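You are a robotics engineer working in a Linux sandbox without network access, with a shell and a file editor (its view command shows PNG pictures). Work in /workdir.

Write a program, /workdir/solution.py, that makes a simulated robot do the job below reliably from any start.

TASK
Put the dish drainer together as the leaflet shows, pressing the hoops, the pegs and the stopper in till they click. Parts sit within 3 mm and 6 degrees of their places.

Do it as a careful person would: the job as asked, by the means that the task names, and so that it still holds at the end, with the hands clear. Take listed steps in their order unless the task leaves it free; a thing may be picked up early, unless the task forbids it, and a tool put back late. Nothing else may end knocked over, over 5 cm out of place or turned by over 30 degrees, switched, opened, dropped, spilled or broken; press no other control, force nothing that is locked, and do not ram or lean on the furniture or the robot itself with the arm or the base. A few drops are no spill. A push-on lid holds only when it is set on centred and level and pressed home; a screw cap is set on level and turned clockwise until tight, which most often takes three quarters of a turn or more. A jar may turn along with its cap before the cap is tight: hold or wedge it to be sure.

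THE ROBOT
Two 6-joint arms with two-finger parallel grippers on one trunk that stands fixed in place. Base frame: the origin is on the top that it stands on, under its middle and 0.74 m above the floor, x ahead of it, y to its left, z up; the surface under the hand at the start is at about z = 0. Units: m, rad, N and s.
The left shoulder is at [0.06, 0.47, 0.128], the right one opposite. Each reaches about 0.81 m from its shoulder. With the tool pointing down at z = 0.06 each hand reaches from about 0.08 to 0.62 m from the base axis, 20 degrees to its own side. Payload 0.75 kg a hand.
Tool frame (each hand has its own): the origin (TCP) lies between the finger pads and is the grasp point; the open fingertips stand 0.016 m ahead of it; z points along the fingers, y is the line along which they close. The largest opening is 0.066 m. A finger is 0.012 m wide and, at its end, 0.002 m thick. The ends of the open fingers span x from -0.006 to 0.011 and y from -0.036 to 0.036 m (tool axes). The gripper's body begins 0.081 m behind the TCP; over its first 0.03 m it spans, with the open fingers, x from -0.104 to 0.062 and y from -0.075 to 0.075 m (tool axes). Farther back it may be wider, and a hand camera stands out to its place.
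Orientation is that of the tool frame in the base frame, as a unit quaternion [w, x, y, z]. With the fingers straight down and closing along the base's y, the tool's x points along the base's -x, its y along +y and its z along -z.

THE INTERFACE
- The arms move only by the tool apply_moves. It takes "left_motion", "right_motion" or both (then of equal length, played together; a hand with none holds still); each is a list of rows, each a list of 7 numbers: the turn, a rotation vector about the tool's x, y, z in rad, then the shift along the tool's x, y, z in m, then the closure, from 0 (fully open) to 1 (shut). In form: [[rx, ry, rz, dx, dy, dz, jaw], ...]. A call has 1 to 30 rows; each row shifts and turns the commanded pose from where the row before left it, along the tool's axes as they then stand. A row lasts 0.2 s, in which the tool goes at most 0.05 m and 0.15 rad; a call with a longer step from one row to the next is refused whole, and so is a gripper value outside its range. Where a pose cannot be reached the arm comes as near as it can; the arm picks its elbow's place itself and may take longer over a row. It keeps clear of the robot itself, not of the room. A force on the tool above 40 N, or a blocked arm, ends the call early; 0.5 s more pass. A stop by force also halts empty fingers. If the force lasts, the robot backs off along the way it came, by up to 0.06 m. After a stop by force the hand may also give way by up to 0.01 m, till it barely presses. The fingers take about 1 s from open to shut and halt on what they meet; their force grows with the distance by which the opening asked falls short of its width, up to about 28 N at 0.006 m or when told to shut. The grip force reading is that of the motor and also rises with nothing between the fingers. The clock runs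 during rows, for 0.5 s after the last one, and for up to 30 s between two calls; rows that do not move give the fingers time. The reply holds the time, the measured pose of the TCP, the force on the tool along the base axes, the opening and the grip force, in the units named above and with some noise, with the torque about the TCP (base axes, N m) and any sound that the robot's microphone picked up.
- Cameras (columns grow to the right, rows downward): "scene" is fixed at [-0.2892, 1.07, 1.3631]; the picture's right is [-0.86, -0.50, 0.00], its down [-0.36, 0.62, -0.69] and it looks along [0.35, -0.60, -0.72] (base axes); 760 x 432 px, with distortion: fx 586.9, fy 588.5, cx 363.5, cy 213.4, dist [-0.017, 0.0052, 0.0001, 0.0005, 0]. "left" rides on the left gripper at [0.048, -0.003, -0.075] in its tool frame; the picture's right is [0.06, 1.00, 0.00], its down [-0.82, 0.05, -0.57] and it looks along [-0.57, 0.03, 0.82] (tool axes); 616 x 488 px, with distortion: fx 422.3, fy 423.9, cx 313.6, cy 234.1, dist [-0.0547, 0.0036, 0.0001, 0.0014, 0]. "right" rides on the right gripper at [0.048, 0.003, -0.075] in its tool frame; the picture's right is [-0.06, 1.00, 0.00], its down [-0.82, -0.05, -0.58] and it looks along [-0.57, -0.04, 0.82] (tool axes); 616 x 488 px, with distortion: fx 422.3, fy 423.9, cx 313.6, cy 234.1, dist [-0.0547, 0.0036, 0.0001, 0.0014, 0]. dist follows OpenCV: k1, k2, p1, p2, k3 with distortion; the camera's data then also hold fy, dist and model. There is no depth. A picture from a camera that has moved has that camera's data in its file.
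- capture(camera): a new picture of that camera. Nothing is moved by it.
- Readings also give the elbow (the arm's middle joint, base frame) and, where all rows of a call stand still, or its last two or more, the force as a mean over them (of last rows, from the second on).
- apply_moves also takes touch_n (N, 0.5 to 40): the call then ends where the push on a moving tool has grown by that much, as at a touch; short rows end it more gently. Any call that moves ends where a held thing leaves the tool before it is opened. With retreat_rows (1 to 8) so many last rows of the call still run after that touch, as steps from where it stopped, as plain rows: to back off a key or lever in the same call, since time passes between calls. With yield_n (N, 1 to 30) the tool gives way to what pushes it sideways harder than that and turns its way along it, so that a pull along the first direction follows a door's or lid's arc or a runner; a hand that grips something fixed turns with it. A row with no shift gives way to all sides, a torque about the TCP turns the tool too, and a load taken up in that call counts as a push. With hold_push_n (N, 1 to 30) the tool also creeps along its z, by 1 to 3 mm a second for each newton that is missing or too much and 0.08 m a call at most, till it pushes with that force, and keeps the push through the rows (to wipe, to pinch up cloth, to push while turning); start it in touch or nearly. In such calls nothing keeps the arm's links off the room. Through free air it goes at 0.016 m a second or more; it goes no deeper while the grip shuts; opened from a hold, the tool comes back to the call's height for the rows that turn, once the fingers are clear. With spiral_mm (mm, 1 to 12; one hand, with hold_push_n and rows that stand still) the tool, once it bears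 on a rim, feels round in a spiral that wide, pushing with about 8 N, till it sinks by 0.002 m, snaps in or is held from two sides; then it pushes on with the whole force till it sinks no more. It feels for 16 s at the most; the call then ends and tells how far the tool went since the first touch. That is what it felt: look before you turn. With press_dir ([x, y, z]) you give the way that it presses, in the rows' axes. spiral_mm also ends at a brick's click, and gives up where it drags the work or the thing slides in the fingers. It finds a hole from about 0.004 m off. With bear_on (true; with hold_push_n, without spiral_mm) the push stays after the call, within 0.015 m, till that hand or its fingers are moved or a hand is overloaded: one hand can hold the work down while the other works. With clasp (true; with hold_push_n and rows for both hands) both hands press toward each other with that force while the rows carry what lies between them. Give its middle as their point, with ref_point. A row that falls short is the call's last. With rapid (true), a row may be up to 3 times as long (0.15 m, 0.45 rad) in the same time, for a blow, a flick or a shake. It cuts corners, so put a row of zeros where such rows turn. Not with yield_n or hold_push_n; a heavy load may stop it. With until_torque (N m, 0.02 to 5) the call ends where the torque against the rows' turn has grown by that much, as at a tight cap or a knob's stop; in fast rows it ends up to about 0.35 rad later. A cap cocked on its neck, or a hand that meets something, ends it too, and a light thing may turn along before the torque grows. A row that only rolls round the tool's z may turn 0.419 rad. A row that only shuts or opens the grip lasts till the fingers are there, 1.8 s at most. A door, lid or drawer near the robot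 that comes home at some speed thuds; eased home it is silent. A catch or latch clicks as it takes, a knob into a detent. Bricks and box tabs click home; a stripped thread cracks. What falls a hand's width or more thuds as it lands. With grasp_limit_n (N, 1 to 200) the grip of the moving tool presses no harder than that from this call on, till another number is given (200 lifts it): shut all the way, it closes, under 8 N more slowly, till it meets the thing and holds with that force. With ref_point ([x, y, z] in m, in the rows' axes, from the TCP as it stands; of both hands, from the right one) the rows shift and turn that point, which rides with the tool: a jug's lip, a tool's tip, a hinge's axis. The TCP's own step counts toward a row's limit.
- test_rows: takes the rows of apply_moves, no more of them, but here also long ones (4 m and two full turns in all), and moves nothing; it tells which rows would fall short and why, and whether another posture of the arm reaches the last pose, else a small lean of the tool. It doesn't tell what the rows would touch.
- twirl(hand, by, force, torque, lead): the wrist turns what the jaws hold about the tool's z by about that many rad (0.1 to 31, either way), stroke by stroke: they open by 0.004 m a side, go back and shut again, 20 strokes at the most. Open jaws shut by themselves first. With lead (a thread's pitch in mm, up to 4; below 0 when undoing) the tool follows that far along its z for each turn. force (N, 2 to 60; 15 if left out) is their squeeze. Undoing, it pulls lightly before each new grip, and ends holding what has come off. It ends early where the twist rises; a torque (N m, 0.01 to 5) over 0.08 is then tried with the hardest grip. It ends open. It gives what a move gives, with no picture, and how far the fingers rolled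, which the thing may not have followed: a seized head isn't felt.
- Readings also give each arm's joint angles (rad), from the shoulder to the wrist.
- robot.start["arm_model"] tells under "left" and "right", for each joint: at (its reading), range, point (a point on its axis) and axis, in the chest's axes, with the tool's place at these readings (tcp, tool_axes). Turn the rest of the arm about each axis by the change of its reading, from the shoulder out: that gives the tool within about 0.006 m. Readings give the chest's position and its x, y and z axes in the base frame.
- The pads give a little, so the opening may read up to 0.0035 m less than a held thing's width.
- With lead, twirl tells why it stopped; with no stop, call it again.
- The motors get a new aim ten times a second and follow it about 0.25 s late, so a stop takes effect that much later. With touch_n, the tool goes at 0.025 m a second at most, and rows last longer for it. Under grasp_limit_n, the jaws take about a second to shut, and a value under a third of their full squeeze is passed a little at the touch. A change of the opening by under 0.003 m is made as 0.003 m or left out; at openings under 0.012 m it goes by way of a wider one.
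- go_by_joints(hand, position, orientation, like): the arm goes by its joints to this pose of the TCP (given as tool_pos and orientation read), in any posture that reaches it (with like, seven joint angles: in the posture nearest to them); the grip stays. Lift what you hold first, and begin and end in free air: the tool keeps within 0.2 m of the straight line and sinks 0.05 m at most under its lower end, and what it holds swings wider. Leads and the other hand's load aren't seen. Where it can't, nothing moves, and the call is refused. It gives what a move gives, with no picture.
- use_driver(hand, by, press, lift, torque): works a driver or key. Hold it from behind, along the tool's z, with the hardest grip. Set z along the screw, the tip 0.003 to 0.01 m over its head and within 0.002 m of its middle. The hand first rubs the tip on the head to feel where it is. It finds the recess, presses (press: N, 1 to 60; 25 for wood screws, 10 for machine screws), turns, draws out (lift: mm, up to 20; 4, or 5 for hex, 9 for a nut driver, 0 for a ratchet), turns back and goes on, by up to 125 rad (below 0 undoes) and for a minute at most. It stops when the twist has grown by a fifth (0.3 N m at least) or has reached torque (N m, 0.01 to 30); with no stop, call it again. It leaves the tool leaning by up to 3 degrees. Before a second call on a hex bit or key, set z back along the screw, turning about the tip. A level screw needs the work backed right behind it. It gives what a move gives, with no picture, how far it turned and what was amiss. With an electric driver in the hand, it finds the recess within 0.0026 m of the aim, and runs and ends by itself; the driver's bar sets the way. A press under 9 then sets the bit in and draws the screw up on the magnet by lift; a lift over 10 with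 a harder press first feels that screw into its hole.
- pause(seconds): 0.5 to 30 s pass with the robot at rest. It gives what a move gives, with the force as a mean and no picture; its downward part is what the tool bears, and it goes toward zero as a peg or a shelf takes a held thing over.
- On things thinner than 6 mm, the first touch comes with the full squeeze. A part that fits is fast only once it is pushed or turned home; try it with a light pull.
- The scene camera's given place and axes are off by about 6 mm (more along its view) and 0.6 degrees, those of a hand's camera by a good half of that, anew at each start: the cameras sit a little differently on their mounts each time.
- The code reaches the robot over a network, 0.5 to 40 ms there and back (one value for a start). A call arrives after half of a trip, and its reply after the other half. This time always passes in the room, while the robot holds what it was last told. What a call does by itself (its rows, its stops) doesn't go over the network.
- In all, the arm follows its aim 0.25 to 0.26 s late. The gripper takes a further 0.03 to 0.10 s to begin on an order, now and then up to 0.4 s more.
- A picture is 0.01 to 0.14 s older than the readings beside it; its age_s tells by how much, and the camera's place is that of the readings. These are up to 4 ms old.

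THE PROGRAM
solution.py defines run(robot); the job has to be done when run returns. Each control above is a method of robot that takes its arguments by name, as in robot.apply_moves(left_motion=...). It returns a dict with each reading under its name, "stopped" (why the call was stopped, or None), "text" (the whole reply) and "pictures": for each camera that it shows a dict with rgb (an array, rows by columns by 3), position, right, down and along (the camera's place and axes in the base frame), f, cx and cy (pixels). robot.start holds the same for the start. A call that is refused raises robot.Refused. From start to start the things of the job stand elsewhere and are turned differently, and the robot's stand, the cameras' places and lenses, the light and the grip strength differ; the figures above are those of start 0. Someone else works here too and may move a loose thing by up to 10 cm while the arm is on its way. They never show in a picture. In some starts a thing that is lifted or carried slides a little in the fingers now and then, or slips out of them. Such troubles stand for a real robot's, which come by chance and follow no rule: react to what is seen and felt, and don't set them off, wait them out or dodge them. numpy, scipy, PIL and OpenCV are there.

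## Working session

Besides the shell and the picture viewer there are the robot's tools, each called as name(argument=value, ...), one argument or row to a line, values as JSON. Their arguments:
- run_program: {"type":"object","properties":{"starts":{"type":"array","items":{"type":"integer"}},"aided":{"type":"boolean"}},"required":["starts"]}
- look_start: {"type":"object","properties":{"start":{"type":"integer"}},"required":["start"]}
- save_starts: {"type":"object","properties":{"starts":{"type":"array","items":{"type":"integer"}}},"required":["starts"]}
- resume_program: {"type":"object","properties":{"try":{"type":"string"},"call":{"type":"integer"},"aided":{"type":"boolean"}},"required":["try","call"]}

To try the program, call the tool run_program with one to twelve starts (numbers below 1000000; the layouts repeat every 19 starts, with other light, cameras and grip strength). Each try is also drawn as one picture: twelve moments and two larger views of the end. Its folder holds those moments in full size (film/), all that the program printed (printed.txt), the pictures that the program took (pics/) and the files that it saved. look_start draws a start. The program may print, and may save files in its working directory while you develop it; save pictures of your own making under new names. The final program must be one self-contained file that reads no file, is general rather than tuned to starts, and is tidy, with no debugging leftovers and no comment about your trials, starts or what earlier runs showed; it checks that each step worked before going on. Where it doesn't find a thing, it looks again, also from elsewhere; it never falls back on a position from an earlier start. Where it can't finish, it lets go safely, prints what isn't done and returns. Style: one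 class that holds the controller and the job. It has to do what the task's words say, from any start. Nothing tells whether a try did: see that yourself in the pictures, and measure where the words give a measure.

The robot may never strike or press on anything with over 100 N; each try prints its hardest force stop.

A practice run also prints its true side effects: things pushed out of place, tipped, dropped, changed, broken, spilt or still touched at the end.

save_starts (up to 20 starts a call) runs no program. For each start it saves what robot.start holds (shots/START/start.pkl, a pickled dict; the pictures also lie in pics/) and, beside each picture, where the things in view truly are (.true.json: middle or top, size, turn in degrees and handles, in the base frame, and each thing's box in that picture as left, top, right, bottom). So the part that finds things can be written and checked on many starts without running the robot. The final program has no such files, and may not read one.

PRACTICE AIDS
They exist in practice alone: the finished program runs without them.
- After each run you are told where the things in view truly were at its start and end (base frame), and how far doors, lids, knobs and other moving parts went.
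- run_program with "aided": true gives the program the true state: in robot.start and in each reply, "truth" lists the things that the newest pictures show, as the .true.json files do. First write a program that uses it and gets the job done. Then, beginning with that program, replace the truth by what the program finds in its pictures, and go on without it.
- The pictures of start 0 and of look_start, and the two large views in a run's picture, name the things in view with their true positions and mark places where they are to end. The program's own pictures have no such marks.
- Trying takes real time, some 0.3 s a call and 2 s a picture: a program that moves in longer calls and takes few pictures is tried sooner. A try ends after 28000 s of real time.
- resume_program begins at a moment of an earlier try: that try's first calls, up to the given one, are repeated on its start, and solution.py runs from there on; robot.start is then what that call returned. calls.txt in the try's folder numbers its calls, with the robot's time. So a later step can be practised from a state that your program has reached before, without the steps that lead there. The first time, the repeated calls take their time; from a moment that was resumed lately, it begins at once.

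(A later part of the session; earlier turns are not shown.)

```bash
cd /workdir && wc -l src/*.py && cat src/a_geo.py src/b_shape.py src/c_parts.py src/c_plus.py
```

```text
   267 src/a_geo.py
   176 src/b_shape.py
   142 src/c_parts.py
   201 src/c_plus.py
   329 src/d_vision.py
   399 src/f_job.py
   279 src/g_find.py
   246 src/h_hands.py
   276 src/i_seat.py
    12 src/z_dev.py
  2327 total
"""Assembles the dish drainer with two arms and their hand cameras."""

import itertools
import re

import cv2
import numpy as np
from scipy.ndimage import minimum_filter1d
from scipy.optimize import approx_fprime, least_squares
from scipy.sparse.csgraph import dijkstra
from scipy.spatial.distance import cdist
from scipy.spatial.transform import Rotation

MM = 1e-3
DEG = np.pi / 180
EX, EY, EZ = np.eye(3)
DOWN = np.diag([-1.0, 1.0, -1.0])
HANDS = ("left", "right")


class Record:
    """A bundle of named values."""

    def __init__(self, **values):
        vars(self).update(values)


# ------------------------------------------------------------------ geometry
# Poses are 4 x 4 matrices. Most helpers also take stacks of them.

def mm(*values):
    return np.array(values, float) * MM


def length(v):
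    return np.linalg.norm(v, axis=-1)


def unit(v):
    return v / np.maximum(length(v), 1e-12)[..., None]


def rot(v):
    """Rotation matrix of a rotation vector."""
    return Rotation.from_rotvec(v).as_matrix()


def rotvec(R):
    return Rotation.from_matrix(R).as_rotvec()


def about(axis, angle):
    """Rotation matrix of a turn about axis 0, 1 or 2."""
    i, j = (axis + 1) % 3, (axis + 2) % 3
    R = np.zeros(np.shape(angle) + (3, 3))
    R[..., axis, axis] = 1
    R[..., i, i] = R[..., j, j] = np.cos(angle)
    R[..., j, i] = np.sin(angle)
    R[..., i, j] = -R[..., j, i]
    return R


def pose(R=np.eye(3), p=(0, 0, 0)):
    M = np.zeros(np.broadcast_shapes(np.shape(R)[:-2], np.shape(p)[:-1]) + (4, 4))
    M[..., :3, :3], M[..., :3, 3], M[..., 3, 3] = R, p, 1
    return M


def shift(p):
    return pose(p=p)


def upright(x, y, z, yaw):
    return pose(about(2, yaw), (x, y, z))


def inv(M):
    R = M[..., :3, :3].swapaxes(-1, -2)
    return pose(R, -(R @ M[..., :3, 3:])[..., 0])


def at(M, P):
    """Where a point, or a list of points, given in the frame M lies."""
    if np.ndim(P) == 1:
        return M[..., :3, :3] @ P + M[..., :3, 3]
    return P @ M[..., :3, :3].swapaxes(-1, -2) + M[..., None, :3, 3]


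def yaw_of(M):
    return np.arctan2(M[1, 0] - M[0, 1], M[0, 0] + M[1, 1])


def nudge(M, d):
    """M moved by d[:3] and turned about its own origin by d[3:], both in the outer axes."""
    return pose(rot(d[..., 3:]) @ M[..., :3, :3], M[..., :3, 3] + d[..., :3])


def gap(A, B):
    """The nudge that takes B to A."""
    turn = rotvec(A[..., :3, :3] @ B[..., :3, :3].swapaxes(-1, -2))
    return np.concatenate([A[..., :3, 3] - B[..., :3, 3], turn], -1)


def differ(A, B, distance, angle):
    d = gap(A, B)
    return length(d[:3]) > distance or length(d[3:]) > angle


def turn_onto(a, b):
    """The smallest rotation that takes direction a to direction b."""
    c = np.cross(a, b)
    axis = unit(c) if length(c) > 1e-9 else unit(np.cross(a, (0.6, 0.64, 0.48)))
    return rot(axis * np.arctan2(length(c), np.dot(a, b)))


def stiffness(position, angle):
    """Information matrix of a pose with these spreads (m and rad; one value or three)."""
    return np.diag(np.r_[np.ones(3) * position, np.ones(3) * angle] ** -2.0)


def grid(centre, reach, step):
    """Points round `centre`, out to `reach` (one value for x and y, or three)."""
    reach = np.r_[reach, reach, 0] if np.isscalar(reach) else reach
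    axes = [c + np.arange(-(r // step), r // step + 0.5) * step for c, r in zip(centre, reach)]
    return np.stack(np.meshgrid(*axes), -1).reshape(-1, 3)


# ------------------------------------------------------------------ the arms

SHOULDER = {"left": shift((0.06, 0.47, 0.128)), "right": shift((0.06, -0.47, 0.128))}
UPPER_ARM, FOREARM, WRIST = np.array([0.06, 0.0, 0.3]), 0.3, 0.1997
JOINT_LOW = np.array([-2.3, -1.3, 0.42, -2.3, 0.3, -2.86])
JOINT_HIGH = np.array([2.3, 1.12, 2.7, 2.3, 2.08, 2.86])
JOINT_SWEEP = np.array([0.45, 0.45, 0.35, 0.2, 0.22, 0.1])
OPEN = 0.066
SHOULDER_LIFT = np.eye(6)[1]

# Where a joint comes to rest, from its command, after its angle rose and after it fell; how
# that grows with the lever of the arm's weight; how much it varies; how it yields to a torque.
LAG = np.array([[-2.5, -7.8, -2.5, -1.6, -2.8, -4.4], [2, 10, 14, 2.5, 4.3, 3]]) * 1e-3
LAG_BY_LEVER = np.array([[0, 33, 0, 38, 30, 0], [0, 85, 0, 38, 30, 0]]) * 1e-3
SCATTER = np.array([0.6, 3, 2, 2.5, 2.5, 2.5]) * 1e-3
COMPLIANCE = np.array([4, 6, 3.5, 8, 6, 8]) * 1e-3

# Balls (x, y, z, radius) in the tool's frame that fill a finger of the shut hand, and its body.
FINGER_BALLS = np.array([mm(x, y, z, r) for xs, y, z, r in (
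    ((-2, 2.5, 7), 1.5, 14.8, 1.8), ((-3.5, 2.5, 8), 3.4, 9, 2.7), ((-5, 2.3, 9), 5.2, 2, 3.7),
    ((-7, 1.5, 10), 7.4, -6, 5), ((-9, 1, 11), 10, -16, 6.6), ((-11, 0, 12), 13.2, -28, 8.6),
    ((-14, 0, 15), 17, -42, 11.2), ((-9, 11), 18, -59, 13)) for x in xs])
BODY_BALLS = np.vstack(
    [mm(x, y, -88, 14) for x in (-8, 8) for y in range(-63, 64, 18)]
    + [mm(x, y, z, 14) for x, z in ((-35, -96), (-53, -98), (-71, -101)) for y in (-7, 7)]
    + [mm(x, y, z, 16) for x, z in ((-91, -108), (-71, -121)) for y in (-10, 10)]
    + [mm(52, 0, -82, 12), mm(32, 0, -88, 10), mm(-43, 0, -121, 17),
       mm(-2, 0, -117, 29), mm(0, 0, -162, 42)])


def read_tool(reply, hand):
    quaternion = np.roll(reply[hand + "_orientation"], -1)
    return pose(Rotation.from_quat(quaternion).as_matrix(), reply[hand + "_tool_pos"])


def chain(root, q):
    """The tool's pose, the six joint axes and a point on each; `root` is the shoulder's pose."""
    waist = root[:3, :3] @ about(2, q[..., 0])
    elbow = root[:3, 3] + waist @ about(1, q[..., 1]) @ UPPER_ARM
    fore = waist @ about(1, q[..., 1] + q[..., 2])
    wrist = elbow + FOREARM * fore[..., 2]
    bent = fore @ about(2, q[..., 3]) @ about(1, q[..., 4])
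    axes = [waist[..., 2], waist[..., 1], waist[..., 1], fore[..., 2], bent[..., 1], bent[..., 2]]
    spots = [root[:3, 3] + 0 * elbow] * 2 + [elbow] + [wrist] * 3
    tool = pose(bent @ about(2, q[..., 5]), wrist + WRIST * bent[..., 2])
    return tool, np.stack(axes, -2), np.stack(spots, -2)


def tool_at(root, q):
    return chain(root, q)[0]


def jacobian(root, q, point):
    """Nudge of a frame at `point` that rides on the tool, for each joint's turn."""
    _, axes, spots = chain(root, q)
    return np.c_[np.cross(axes, point - spots), axes].T


def rest_lags(root, q):
    """Where the joints come to rest, from their commands, after rising and after falling."""
    tool, axes, spots = chain(root, q)
    levers = tool[..., None, :3, 3] - spots
    levers[..., 1, :] -= (levers[..., 2, :] + levers[..., 3, :]) / 3
    return LAG + LAG_BY_LEVER * np.sum(np.cross(levers, -EZ) * axes, -1)[..., None, :]


def surest_step(J, error, way):
    """The turns, of any few joints, that are likeliest to leave an error of less than one.
    A joint lands less surely when it turns against the way it last went."""
    subsets = np.array(list(itertools.product((0, 1), repeat=6))[1:])
    A = J * subsets[:, None]
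    steps = np.linalg.solve(A.swapaxes(1, 2) @ A + 1e3 * np.eye(6), (error @ A)[..., None])[..., 0]
    scatter = SCATTER ** 2 * np.where(steps * way < 0, 2.5, 1) + (0.15 * steps) ** 2
    spread = np.eye(len(J)) / 3 + (A * scatter[:, None]) @ J.T
    left = error - steps @ J.T
    doubt = np.linalg.slogdet(spread)[1] + np.einsum("ni,nij,nj->n", left, np.linalg.inv(spread), left)
    return steps[doubt.argmin()]


def solve_joints(root, M):
    """Joint angles for a tool pose; the arm is stretched toward a pose beyond its reach."""
    M = inv(root) @ M
    w = M[..., :3, 3] - WRIST * M[..., :3, 2]
    upper, crank = length(UPPER_ARM), np.arctan2(UPPER_ARM[0], UPPER_ARM[2])
    cosine = (length(w) ** 2 - upper ** 2 - FOREARM ** 2) / (2 * upper * FOREARM)
    bend = np.arccos(np.clip(cosine, -1, 1))
    waist = np.arctan2(w[..., 1], w[..., 0])
    lean = (np.arctan2(length(w[..., :2]), w[..., 2]) - crank
            - np.arctan2(FOREARM * np.sin(bend), upper + FOREARM * np.cos(bend)))
    W = about(1, -lean - bend - crank) @ about(2, -waist) @ M[..., :3, :3]
    return np.stack([waist, lean, bend + crank, np.arctan2(W[..., 1, 2], W[..., 0, 2]),
                     np.arccos(np.clip(W[..., 2, 2], -1, 1)),
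                     np.arctan2(W[..., 2, 1], -W[..., 2, 0])], -1)


def joint_room(q):
    """How far the joints are from their limits; below zero they are beyond."""
    return np.minimum(q - JOINT_LOW, JOINT_HIGH - q).min(-1)


def joint_distance(a, b):
    """Roughly how far the hand travels between two postures."""
    return length((a - b) * JOINT_SWEEP)


def placed(M, balls):
    """Balls given in the frame M."""
    P = at(M, balls[..., :3])
    return np.concatenate([P, np.broadcast_to(balls[..., 3:], P.shape[:-1] + (1,))], -1)


def hand_balls(opening):
    sides = np.repeat((0.5, -0.5, 0), (len(FINGER_BALLS), len(FINGER_BALLS), len(BODY_BALLS)))
    return (np.vstack([FINGER_BALLS, FINGER_BALLS * (1, -1, 1, 1), BODY_BALLS])
            + np.multiply.outer(opening, np.outer(sides, (0, 1, 0, 0))))


def link_balls(root, q):
    """Balls that fill the forearm, from the wrist back, and the upper arm."""
    spots = chain(root, q)[2]
    shoulder, elbow, wrist = (spots[..., k:k + 1, :] for k in (1, 2, 3))
    t = np.linspace(0, 1, 8)[:, None]
    P = np.concatenate([wrist + t * (elbow - wrist), elbow + t[1:5] * (shoulder - elbow)], -2)
    radius = mm(42, 36, 34, 34, 36, 36, 38, 48, 45, 42, 42, 42)[:, None]
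    return np.concatenate([P, np.broadcast_to(radius, P.shape[:-1] + (1,))], -1)


def ball_gaps(A, B):
    """For each ball of A, the gap to the nearest ball of B."""
    gaps = [(cdist(block[:, :3], B[:, :3]) - B[:, 3]).min(1) - block[:, 3]
            for block in np.array_split(A.reshape(-1, 4), A.size // 12000 + 1)]
    return np.concatenate(gaps).reshape(A.shape[:-1])


def cheapest_way(cost):
    """The nodes on the cheapest way from node 0 to node 1."""
    before, way = dijkstra(cost, indices=1, return_predecessors=True)[1], [0]
    while way[-1] != 1:
        way.append(int(before[way[-1]]))
    return way


# ------------------------------------------------------------------ shapes
# A shape is a set of edge points, which the cameras look for, and of solids (boxes and
# cylinders), which hide edges and which the hands keep clear of.

# The mixes of red, green and blue in which things stand out. White things may be lighter or
# darker than what lies behind them, so their edges count in either sense and in two mixes.
WHITE, GREY, WOOD, RED, TEAL, ORANGE = range(6)
TINTS = np.array([[-0.6, -0.25, 0.85], [0.3, 0.45, 0.25], [0.3, -0.2, -1.1], [1.0, -1.0, 0.0],
                  [-1.3, 0.6, 0.7], [1.1, -0.7, -0.4]], np.float32)


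def points(P, tangent, face, other_face, inside, tint, radius=0.0):
    """Edge points between two faces; `inside` is 1 where the thing is brighter in the tint
    than what lies around it and -1 where it is darker. With a second face the edge counts
    only as an outline; with a radius the points lie on the axis of a round bar."""
    rows = np.zeros((len(P), 15))
    rows[:, :3], rows[:, 3:6], rows[:, 6:9], rows[:, 9:12] = P, tangent, face, other_face
    rows[:, 12:] = inside, tint, radius
    return [("edge", rows)]


def between(a, b, n):
    return a + np.outer((np.arange(n) + 0.5) / max(n, 1), b - a)


def box(lo, hi):
    return [("solid", (shift((lo + hi) / 2), np.abs(hi - lo) / 2, False))]


def tube(a, b, radius):
    half = np.array([radius, radius, length(b - a) / 2])
    return [("solid", (pose(turn_onto(EZ, unit(b - a)), (a + b) / 2), half, True))]


def ring(centre, radius, n, inside, tint, face=0 * EZ):
    a = (np.arange(n) + 0.5) * 2 * np.pi / n
    out = np.c_[np.cos(a), np.sin(a), 0 * a]
    return points(centre + radius * out, np.cross(EZ, out), out, face, inside, tint)


def bar(a, b, radius, n, inside, tint):
    """A round bar with its two outlines."""
    P, along = between(a, b, n), unit(b - a)
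    return (points(P, along, 0, 0, inside, tint, radius)
            + points(P, -along, 0, 0, inside, tint, radius) + tube(a, b, radius))


def frame(centre, half, n, inside, tint, face=0 * EZ, cut=1 * MM):
    """A level rectangle, less `cut` at the corners; n points along x and along y."""
    items = []
    for k, side in itertools.product((0, 1), (1, -1)):
        out, along = side * np.eye(3)[k], np.eye(3)[1 - k]
        middle, reach = centre + out * half[k], along * (half[1 - k] - cut)
        items += points(between(middle - reach, middle + reach, n[1 - k]), along, out, face,
                        inside, tint)
    return items


def outline(lo, hi, n, inside, tint, bevel=0.0):
    """The twelve edges of a box; n points along x, y and z."""
    items, centre, half, E = [], (lo + hi) / 2, (hi - lo) / 2, np.eye(3)
    for k, s, t in itertools.product(range(3), (1, -1), (1, -1)):
        i, j = (k + 1) % 3, (k + 2) % 3
        middle = centre + s * E[i] * (half[i] - bevel) + t * E[j] * (half[j] - bevel)
        reach = E[k] * (half[k] - 2 * bevel)
        items += points(between(middle - reach, middle + reach, n[k]), E[k], s * E[i], t * E[j],
                        inside, tint)
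    return items


def walls(centre, half, height, thick, cut=0.0):
    """The four walls of an open box that stands on `centre`, less `cut` at the corners."""
    items = []
    for k, side in itertools.product((0, 1), (1, -1)):
        lo, hi = np.r_[cut - half, 0.0], np.r_[half - cut, height]
        lo[k], hi[k] = side * half[k], side * (half[k] - thick)
        items += box(centre + lo, centre + hi)
    return items


def shape(items, plain=False):
    """A plain shape is of one colour, so that its edges do not show against itself."""
    solids = [item for kind, item in items if kind == "solid"]
    edges = [item for kind, item in items if kind == "edge"]
    return Record(edges=np.vstack([np.zeros((0, 15))] + edges), plain=plain,
                  poses=np.array([s[0] for s in solids]).reshape(-1, 4, 4),
                  half=np.array([s[1] for s in solids]).reshape(-1, 3),
                  round=np.array([s[2] for s in solids], bool))


def gather(things, balls=np.zeros((0, 4))):
    """The solids of (shape, pose) pairs, and some balls, as one obstacle."""
    things = list(things) + [(shape([]), np.eye(4))]
    return Record(poses=np.concatenate([M @ s.poses for s, M in things]),
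                  half=np.concatenate([s.half for s, _ in things]),
                  round=np.concatenate([s.round for s, _ in things]), balls=balls)


def in_solids(solids, P):
    """The points in each solid's own frame: solids by points by 3."""
    return (P[None] - solids.poses[:, None, :3, 3]) @ solids.poses[:, :3, :3]


def solid_gaps(solids, balls, most=0.05):
    """For each ball, the gap to the nearest solid, or `most` if it is wider."""
< truncated lines 387-523 >
...)


def holder_shape():
    half, rim, corner = mm(27.1, 36.1), mm(0, 0, 46.9), 4.5 * MM
    items = walls(mm(0, 0, -47.2), half, 94.4 * MM, 3 * MM, 3 * MM)
    items += box(mm(-24, -33, -47.2), mm(24, 33, -44.5))
    for side in (1, -1):
        items += frame(side * rim, half - 0.3 * MM, (8, 10), 1, WHITE, side * EZ, corner)
    items += frame(rim, half - 3 * MM, (8, 10), 1, WHITE, cut=3 * MM)
    for x, y in itertools.product((1, -1), (1, -1)):
        axis = np.r_[(half - corner) * (x, y), 0]
        for way in (EZ, -EZ):
            items += points(between(axis - rim, axis + rim, 12), way, x * EX, y * EY, 1, WHITE, corner)
        items += box(mm(20 * x, 2.5 * y, -44.5), mm(24 * x, 8.3 * y, 47.2))
        items += frame(mm(22 * x, 5.4 * y, 47.1), mm(2, 2.9), (1, 2), 1, GREY)
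    return shape(items)


def divider_shape():
    return shape(block(mm(-23.3, -1.6, -57), mm(23.3, 1.6, 33.2), (8, 1, 16), 1, TEAL, 0.1 * MM)
                 + block(mm(-14.5, -4, 35), mm(14.5, 4, 57), (8, 2, 6), 1, TEAL, 0.4 * MM),
                 plain=True)


def stopper_shape():
    return shape(drum(-15.5, -6.8, 8.75, 3, 16, 1, RED) + drum(-6.8, -3.6, 13.7, 1, 28, 1, RED)
                 + drum(-3.6, 17, 6.85, 6, 16, 1, RED), plain=True)


def board_shape(half, collars, radius, height, more=()):
    items = block(np.r_[-half, 0], np.r_[half, BOARD_TOP], (24, 18, 0), 1, WOOD)
    for x, y in collars:
        items += tube(mm(x, y, 9), mm(x, y, height), radius * MM)
        items += ring(mm(x, y, height), radius * MM, 6, 1, GREY)
    return shape(items + list(more))


def leaflet_shape():
    """The leaning leaflet with the space behind it; its frame lies at the middle of its foot."""
    lean, items = pose(about(1, 28.8 * DEG), mm(0, 0, 3)), []
    corners = at(lean, mm(0, -210, 0, 0, 210, 0, 0, 210, 300, 0, -210, 300).reshape(-1, 3))
    for a, b in zip(corners, np.roll(corners, -1, 0)):
        items += points(between(a, b, 30), unit(b - a), np.cross(unit(b - a), lean[:3, 0]), 0, 1, WHITE)
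    return shape(items + [("solid", (lean @ shift(mm(40, 0, 150)), mm(40, 210, 150), False))]
                 + box(mm(165, -900, 0), mm(400, 900, 900)))


BOARD_TOP = 8.7 * MM
BASE = base_shape()
LEAFLET = leaflet_shape()
TRAY = board_shape(mm(150, 115), [(x, 88) for x in range(-110, 56, 55)], 10, 21,
                   box(mm(-107, -55, 9), mm(-93, -15, 24)) + box(mm(-37, -55, 9), mm(-23, -15, 24)))
RACK = board_shape(mm(160, 85), itertools.product(range(-135, 136, 45), (50, -50)), 8, 31)
TABLE = shape(box(mm(-300, -900, -100), mm(900, 900, 0)))
STAND = shape(tube(mm(0, 0, 0), mm(0, 0, 900), 50 * MM)
              + tube(mm(60, 470, 0), mm(60, 470, 25), 120 * MM)
              + tube(mm(60, 470, 0), mm(60, 470, 160), 70 * MM)
              + tube(mm(60, -470, 0), mm(60, -470, 25), 120 * MM)
              + tube(mm(60, -470, 0), mm(60, -470, 160), 70 * MM))
UNSEEN = shape(box(mm(120, -550, 0), mm(700, 550, 135)) + box(mm(520, -350, 0), mm(800, 350, 300)))
FORMS = {"base": BASE, "tray": TRAY, "rack": RACK}


def base_corners(base):
    return at(base, np.array([(x, y, 0) for x in (-1, 1) for y in (-1, 1)]) * np.r_[BASE_HALF, 0])


def unseen_beside(base):
    """The space round the base that may be taken up before it has been looked at."""
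    (_, right, _), (far, left, _) = base_corners(base).min(0), base_corners(base).max(0) + 0.015
    return shape(box(np.array([0.12, left, 0]), mm(700, 550, 135))
                 + box(mm(120, -550, 0), np.array([0.7, right - 0.015, 0.125]))
                 + box(np.array([far, -0.35, 0]), mm(800, 350, 135))
                 + box(np.array([far + 0.06, -0.35, 0]), mm(800, 350, 300)))


# ------------------------------------------------------------------ grips and seats

JAW_ROOM = 10 * MM
STAND_OFF = 0.055


def grips(width, spots, closing, approach, tilts, depths=(0,), cost=0.0, setting=0.0):
    """Ways to hold a part, in its frame: the pads close on a spot that lies `depth` (mm) ahead
    of the grasp point, with the approach tilted about the closing line. `setting` is what it
    costs more to seat the part by that grip."""
    found = []
    for spot, tilt, depth, side in itertools.product(spots, tilts, depths, (1, -1)):
        y, z = side * closing, rot(closing * tilt * DEG) @ approach
        tool = pose(np.c_[np.cross(y, z), y, z], mm(*spot) - z * depth * MM) @ shift(mm(-1.5, 0, 0))
        found.append((tool, width * MM, cost + 0.03 * abs(depth), setting))
    return found


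def fill(form, radius):
    """Balls that fill a shape's solids."""
    balls = []
    for M, half in zip(form.poses, form.half):
        axes = [np.linspace(radius - h, h - radius, int(h / radius + 1.4)) if h > radius else [0]
                for h in half]
        balls += [np.r_[at(M, np.array(p)), radius] for p in itertools.product(*axes)]
    return np.array(balls)


def hand_gaps(solids, tools, openings):
    """For each pose and opening of a hand, its gap to the solids."""
    blocks = np.array_split(np.arange(len(tools)), len(tools) // 1000 + 1)
    return np.concatenate([solid_gaps(solids, placed(tools[k], hand_balls(openings[k]))).min(1)
                           for k in blocks])


def grip_set(form, turns, tools, widths, costs, setting, room=JAW_ROOM, askew=False):
    """Those grips whose fingers get round the part; grips that come askew are widened as far as
    they need. Each is as good with the part turned by any of `turns`."""
    spans = widths + np.arange(0, 21 if askew else 1, 4)[:, None] * MM
    fits = np.array([[hand_gaps(form, tools @ shift(-back * EZ), span + 5 * MM)
                      for back in mm(0, 10, 25)] for span in spans]).min(1) > 0.5 * MM
    widths = np.min(spans, 0, where=fits, initial=np.inf)
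    free = widths < OPEN - 5 * MM
    return Record(turns=turns, tools=tools[free], widths=widths[free], costs=costs[free],
                  setting=setting[free], openings=np.minimum(widths[free] + room, OPEN),
                  askew=askew)


def pinches(part, random, n):
    """Tools, widths and costs of random grips from above on the pieces of a part as it lies.
    They cost the more, the less the fingertips overlap a piece and the farther off the middle."""
    form, sizes = part.kind.form, part.kind.form.half.max(1)
    piece = random.choice(len(sizes), n, p=sizes / sizes.sum())
    frames, half, rounded = form.poses[piece], form.half[piece], form.round[piece, None]
    down = np.einsum("ni,nij->nj", random.normal(-EZ, 0.5, (n, 3)), (part.pose @ frames)[:, :3, :3])
    axes = np.eye(3)[random.integers(3, size=n)]
    y = np.where(rounded, unit(np.cross(down, EZ)), axes) * random.choice((1, -1), (n, 1))
    z = unit(down - y * np.sum(down * y, 1, keepdims=True))
    face = half * np.where(rounded, EZ, 1 - axes)
    spot = random.uniform(-1.5, 1.5, (n, 3)).clip(-1, 1) * np.maximum(face - 2.5 * MM, 0)
    depth = random.uniform(0, 14.5 * MM, n)
    bite = 16 * MM - depth + np.min((face + np.sign(z) * spot + 1e-9) / (np.abs(z) + 1e-9), 1)
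    pads = frames @ pose(np.stack([np.cross(y, z), y, z], 2), spot)
    return (pads @ shift(mm(-1.5, 0, 0) - depth[:, None] * EZ), 2 * length(y * half),
            0.4 + 3 * np.exp(-bite / (3 * MM)) + 10 * length(pads[:, :3, 3]))


def makeshifts(part, around, random, skew, n=10000):
    """A part's usual grips and random pinches, all askew by about `skew`, as far as they are
    clear of the things around."""
    own = part.kind.grips
    turn, grip = random.integers((len(own.turns), len(own.tools)), size=(n, 2)).T
    usual = own.turns[turn] @ own.tools[grip], own.widths[grip], own.costs[grip]
    tools, widths, costs = map(np.concatenate, zip(usual, pinches(part, random, 3 * n)))
    twist, tips = random.normal(0, skew, (4 * n, 3)) * (0.4, 0, 1), shift(12 * MM * EZ)
    tools = tools @ tips @ pose(rot(twist)) @ inv(tips)
    costs += 2 * skew + np.abs(twist) @ (5, 0, 2)
    gaps = hand_gaps(around, part.pose @ tools, widths + 6 * MM)
    k = random.permutation(np.flatnonzero(gaps > 0.5 * MM))[:5000]
    return grip_set(part.kind.form, np.eye(4)[None], tools[k], widths[k], costs[k],
                    costs[k] + np.inf, 6 * MM, skew > 0)


def part_kind(name, form, balls, symmetry, feet, tops, ways):
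    """`feet` are the points that enter the seat first, `tops` those where it may be pressed."""
    outward = rot(np.random.default_rng(0).normal(0, 2, (300, 3)))[:, 0]
    skin = np.union1d(np.argmax(outward @ balls[:, :3].T, 1), np.linspace(0, len(balls) - 1, 12).astype(int))
    tint, turns = form.edges[0, 13], pose(about(2, np.arange(symmetry) * 2 * np.pi / symmetry))
    return Record(name=name, form=form, balls=balls, skin=balls[skin], tint=tint,
                  patch=form.edges[form.edges[:, 13] == tint, :3],
                  size=length(form.edges[:, :3]).max(), feet=mm(*feet).reshape(-1, 3),
                  tops=mm(*tops).reshape(-1, 3), turns=turns, passes={},
                  grips=grip_set(form, turns, *(np.array(column) for column in zip(*ways))))


def peg_kind():
    form, tilts = peg_shape(), (0, 15, 30, 45, 60, 75, 90, 110, 135)
    return part_kind("peg", form, fill(form, 6.6 * MM), 18, (0, 0, -52.5), (0, 0, 52.5),
                     grips(13, [(0, 0, 40)], EY, -EZ, tilts)
                     + grips(13, [(0, 0, 15), (0, 0, -10)], EY, -EZ, tilts[2:], (0,), 0.05, 0.1)
                     + grips(13, [(0, 0, -28)], EY, -EZ, (60, 90, 120, 150), (0,), 0.1, np.inf)
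                     + grips(13, [(0, 0, z) for z in (38, 10, -22)], EY, -EZ, range(45, 136, 15),
                             (10.5,), 0, 0.2))


def hoop_kind(name, height, tint):
    form, top, tilts = hoop_shape(height, tint), height / 2 - 6, range(-75, 76, 15)
    return part_kind(name, form, fill(form, 5 * MM), 2, (0, 50, -height / 2, 0, -50, -height / 2),
                     [c for y in (0, 20, -20) for c in (0, y, height / 2)],
                     grips(12, [(0, 0, top)], EX, -EZ, tilts, (2, 9))
                     + grips(12, [(0, 19, top)], EX, -EZ, range(-90, 46, 15), (2,), 0.15, np.inf)
                     + grips(12, [(0, -19, top)], EX, -EZ, range(-45, 91, 15), (2,), 0.15, np.inf)
                     + grips(5.4, [(0, 50, 0)], EX, -EY, range(-30, 61, 30), (3,), 0.6, np.inf)
                     + grips(12, [(0, y, top) for y in (0, 18, -18)], EZ, EX, range(-45, 46, 15),
                             (11,), 0.1, np.inf))


def holder_kind():
    feet = [c for x in (27, -27) for y in (36, -36) for c in (x, y, -47.5)]
    solid = shape(box(mm(-27, -36, -47.5), mm(27, 36, 47.5)))
    return part_kind("holder", holder_shape(), fill(solid, 11 * MM), 2, feet, (),
                     grips(54, [(0, 0, 28)], EX, -EZ, range(-75, 76, 15))
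                     + grips(54, [(0, 20, 28), (0, 20, 0), (0, 20, -28)], EX, -EY,
                             range(-45, 76, 15), (0,), 0.15, 0.1)
                     + grips(3, [(0, 34.5, 38)], EY, -EZ, range(-45, 46, 15), (0, 6), 0.5, 0.2))


def divider_kind():
    form = divider_shape()
    return part_kind("divider", form, fill(form, 5 * MM), 2, (23.3, 0, -57, -23.3, 0, -57), (0, 0, 57),
                     grips(8, [(0, 0, 47)], EY, -EZ, range(-75, 76, 15), (5,))
                     + grips(3.2, [(12, 0, z) for z in (12, -15, -42)], EY, -EX, range(-45, 46, 15),
                             (2,), 0.2, np.inf)
                     + grips(29, [(0, 0, 46)], EX, EY, range(-45, 46, 15), (12.5,), 0.1, np.inf))


def stopper_kind():
    return part_kind("stopper", stopper_shape(), mm(0, 0, -6, 15, 0, 0, 10, 10).reshape(-1, 4), 18,
                     (0, 0, -17), (0, 0, 17),
                     grips(13.7, [(0, 0, 9)], EY, -EZ, range(0, 126, 15), (0, 4, 7, 10))
                     + grips(27.5, [(0, 0, -5)], EY, -EZ, range(0, 181, 15), (5, 10), 0.1, np.inf)
                     + grips(27.5, [(0, 0, -9)], EY, -EZ, range(60, 121, 15), (5, 10), 0.15, np.inf)
                     + grips(34, [(0, 0, 0)], EZ, EX, (0,), (9, 12), 0.3, np.inf))


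PEG, HOLDER, DIVIDER, STOPPER = peg_kind(), holder_kind(), divider_kind(), stopper_kind()
HOOPS = LOW_HOOP, TALL_HOOP = hoop_kind("low hoop", 82, ORANGE), hoop_kind("tall hoop", 122, TEAL)
KINDS = HOLDER, STOPPER, TALL_HOOP, LOW_HOOP, DIVIDER, PEG

# Where parts wait on the tray and on the rack.
STANDS = {"tray": [(PEG, upright(*mm(x, 88, 61.5), 0)) for x in range(-110, 56, 55)]
          + [(DIVIDER, upright(*mm(x, -35, 66), 90 * DEG)) for x in (-100, -30)],
          "rack": [(kind, upright(*mm(x, 0, z), 0)) for x in range(-135, 136, 45)
                   for kind, z in ((LOW_HOOP, 50), (TALL_HOOP, 70))]}


def leaflet_seats():
    """The seats in the leaflet's order. A seat has a mouth, where the part's feet enter, and a
    depth by which they sink; a divider's seat lies in the frame of the holder that takes it."""
    def seat(kind, mouth, depth, play, clicks=True, host=None):
        return Record(kind=kind, depth=depth * MM, play=play * MM, clicks=clicks, host=host,
                      place=shift(mouth - EZ * (kind.feet[0, 2] + depth * MM)),
                      part=None, home=False, done=False, blocked=False, presses_left=0, setbacks=0)

    holders = [seat(HOLDER, floor + mm(0, 0, 31), 31, 0.8, False) for floor in POCKETS]
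    return ([seat(STOPPER, DRAIN, 10, 0.6)] + [seat(PEG, top, 14, 0.6) for top in PEG_SOCKETS]
            + [seat(LOW_HOOP, top, 14, 0.8) for top in HOOP_SOCKETS[3:]]
            + [seat(TALL_HOOP, top, 14, 0.8) for top in HOOP_SOCKETS[:3]] + holders
            + [seat(DIVIDER, mm(0, 0, 47.5), 92, 0.45, False, holder) for holder in holders])


def fingertip_poses():
    """Poses of the shut hand that press down on the origin with the tips of its fingers."""
    leans = [(np.eye(3), (2.5, 0, 16))]
    for tilt, side in itertools.product((15, 30, 45), (1, -1)):
        leans += [(about(0, side * tilt * DEG), (2.5, side * 2, 16)),
                  (about(1, side * tilt * DEG), (2.5 - side * 5, 0, 16))]
    return np.concatenate([pose(about(2, np.arange(0, 360, 20) * DEG) @ DOWN @ R) @ shift(-mm(*tip))
                           for R, tip in leans])


FINGERTIPS = fingertip_poses()


def passing_costs(kind, tool, width):
    """For each turn of a part and each grip, what it costs the other hand to take the part that
    way from a hand at `tool`."""
    key = tool.round(4).tobytes()
    if key not in kind.passes:
        takers = kind.turns[:, None] @ kind.grips.tools
        costs = np.full(takers.shape[:2], np.inf)
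        t, g = np.nonzero(takers[..., :3, 2] @ tool[:3, 2] < np.cos(62 * DEG))
        giver = placed(tool, hand_balls(width + JAW_ROOM / 2))
        gaps = ball_gaps(placed(takers[t, g], hand_balls(kind.grips.openings[g])), giver)
        fingers, body = np.split(gaps, [2 * len(FINGER_BALLS)], 1)
        gaps = np.minimum(fingers.min(1), body.min(1) - 6 * MM)
        costs[t, g] = np.where(gaps > 1.5 * MM, 1 + 0.8 * np.exp(-gaps / 0.006), np.inf)
        kind.passes[key] = costs + kind.grips.costs
    return kind.passes[key]
```

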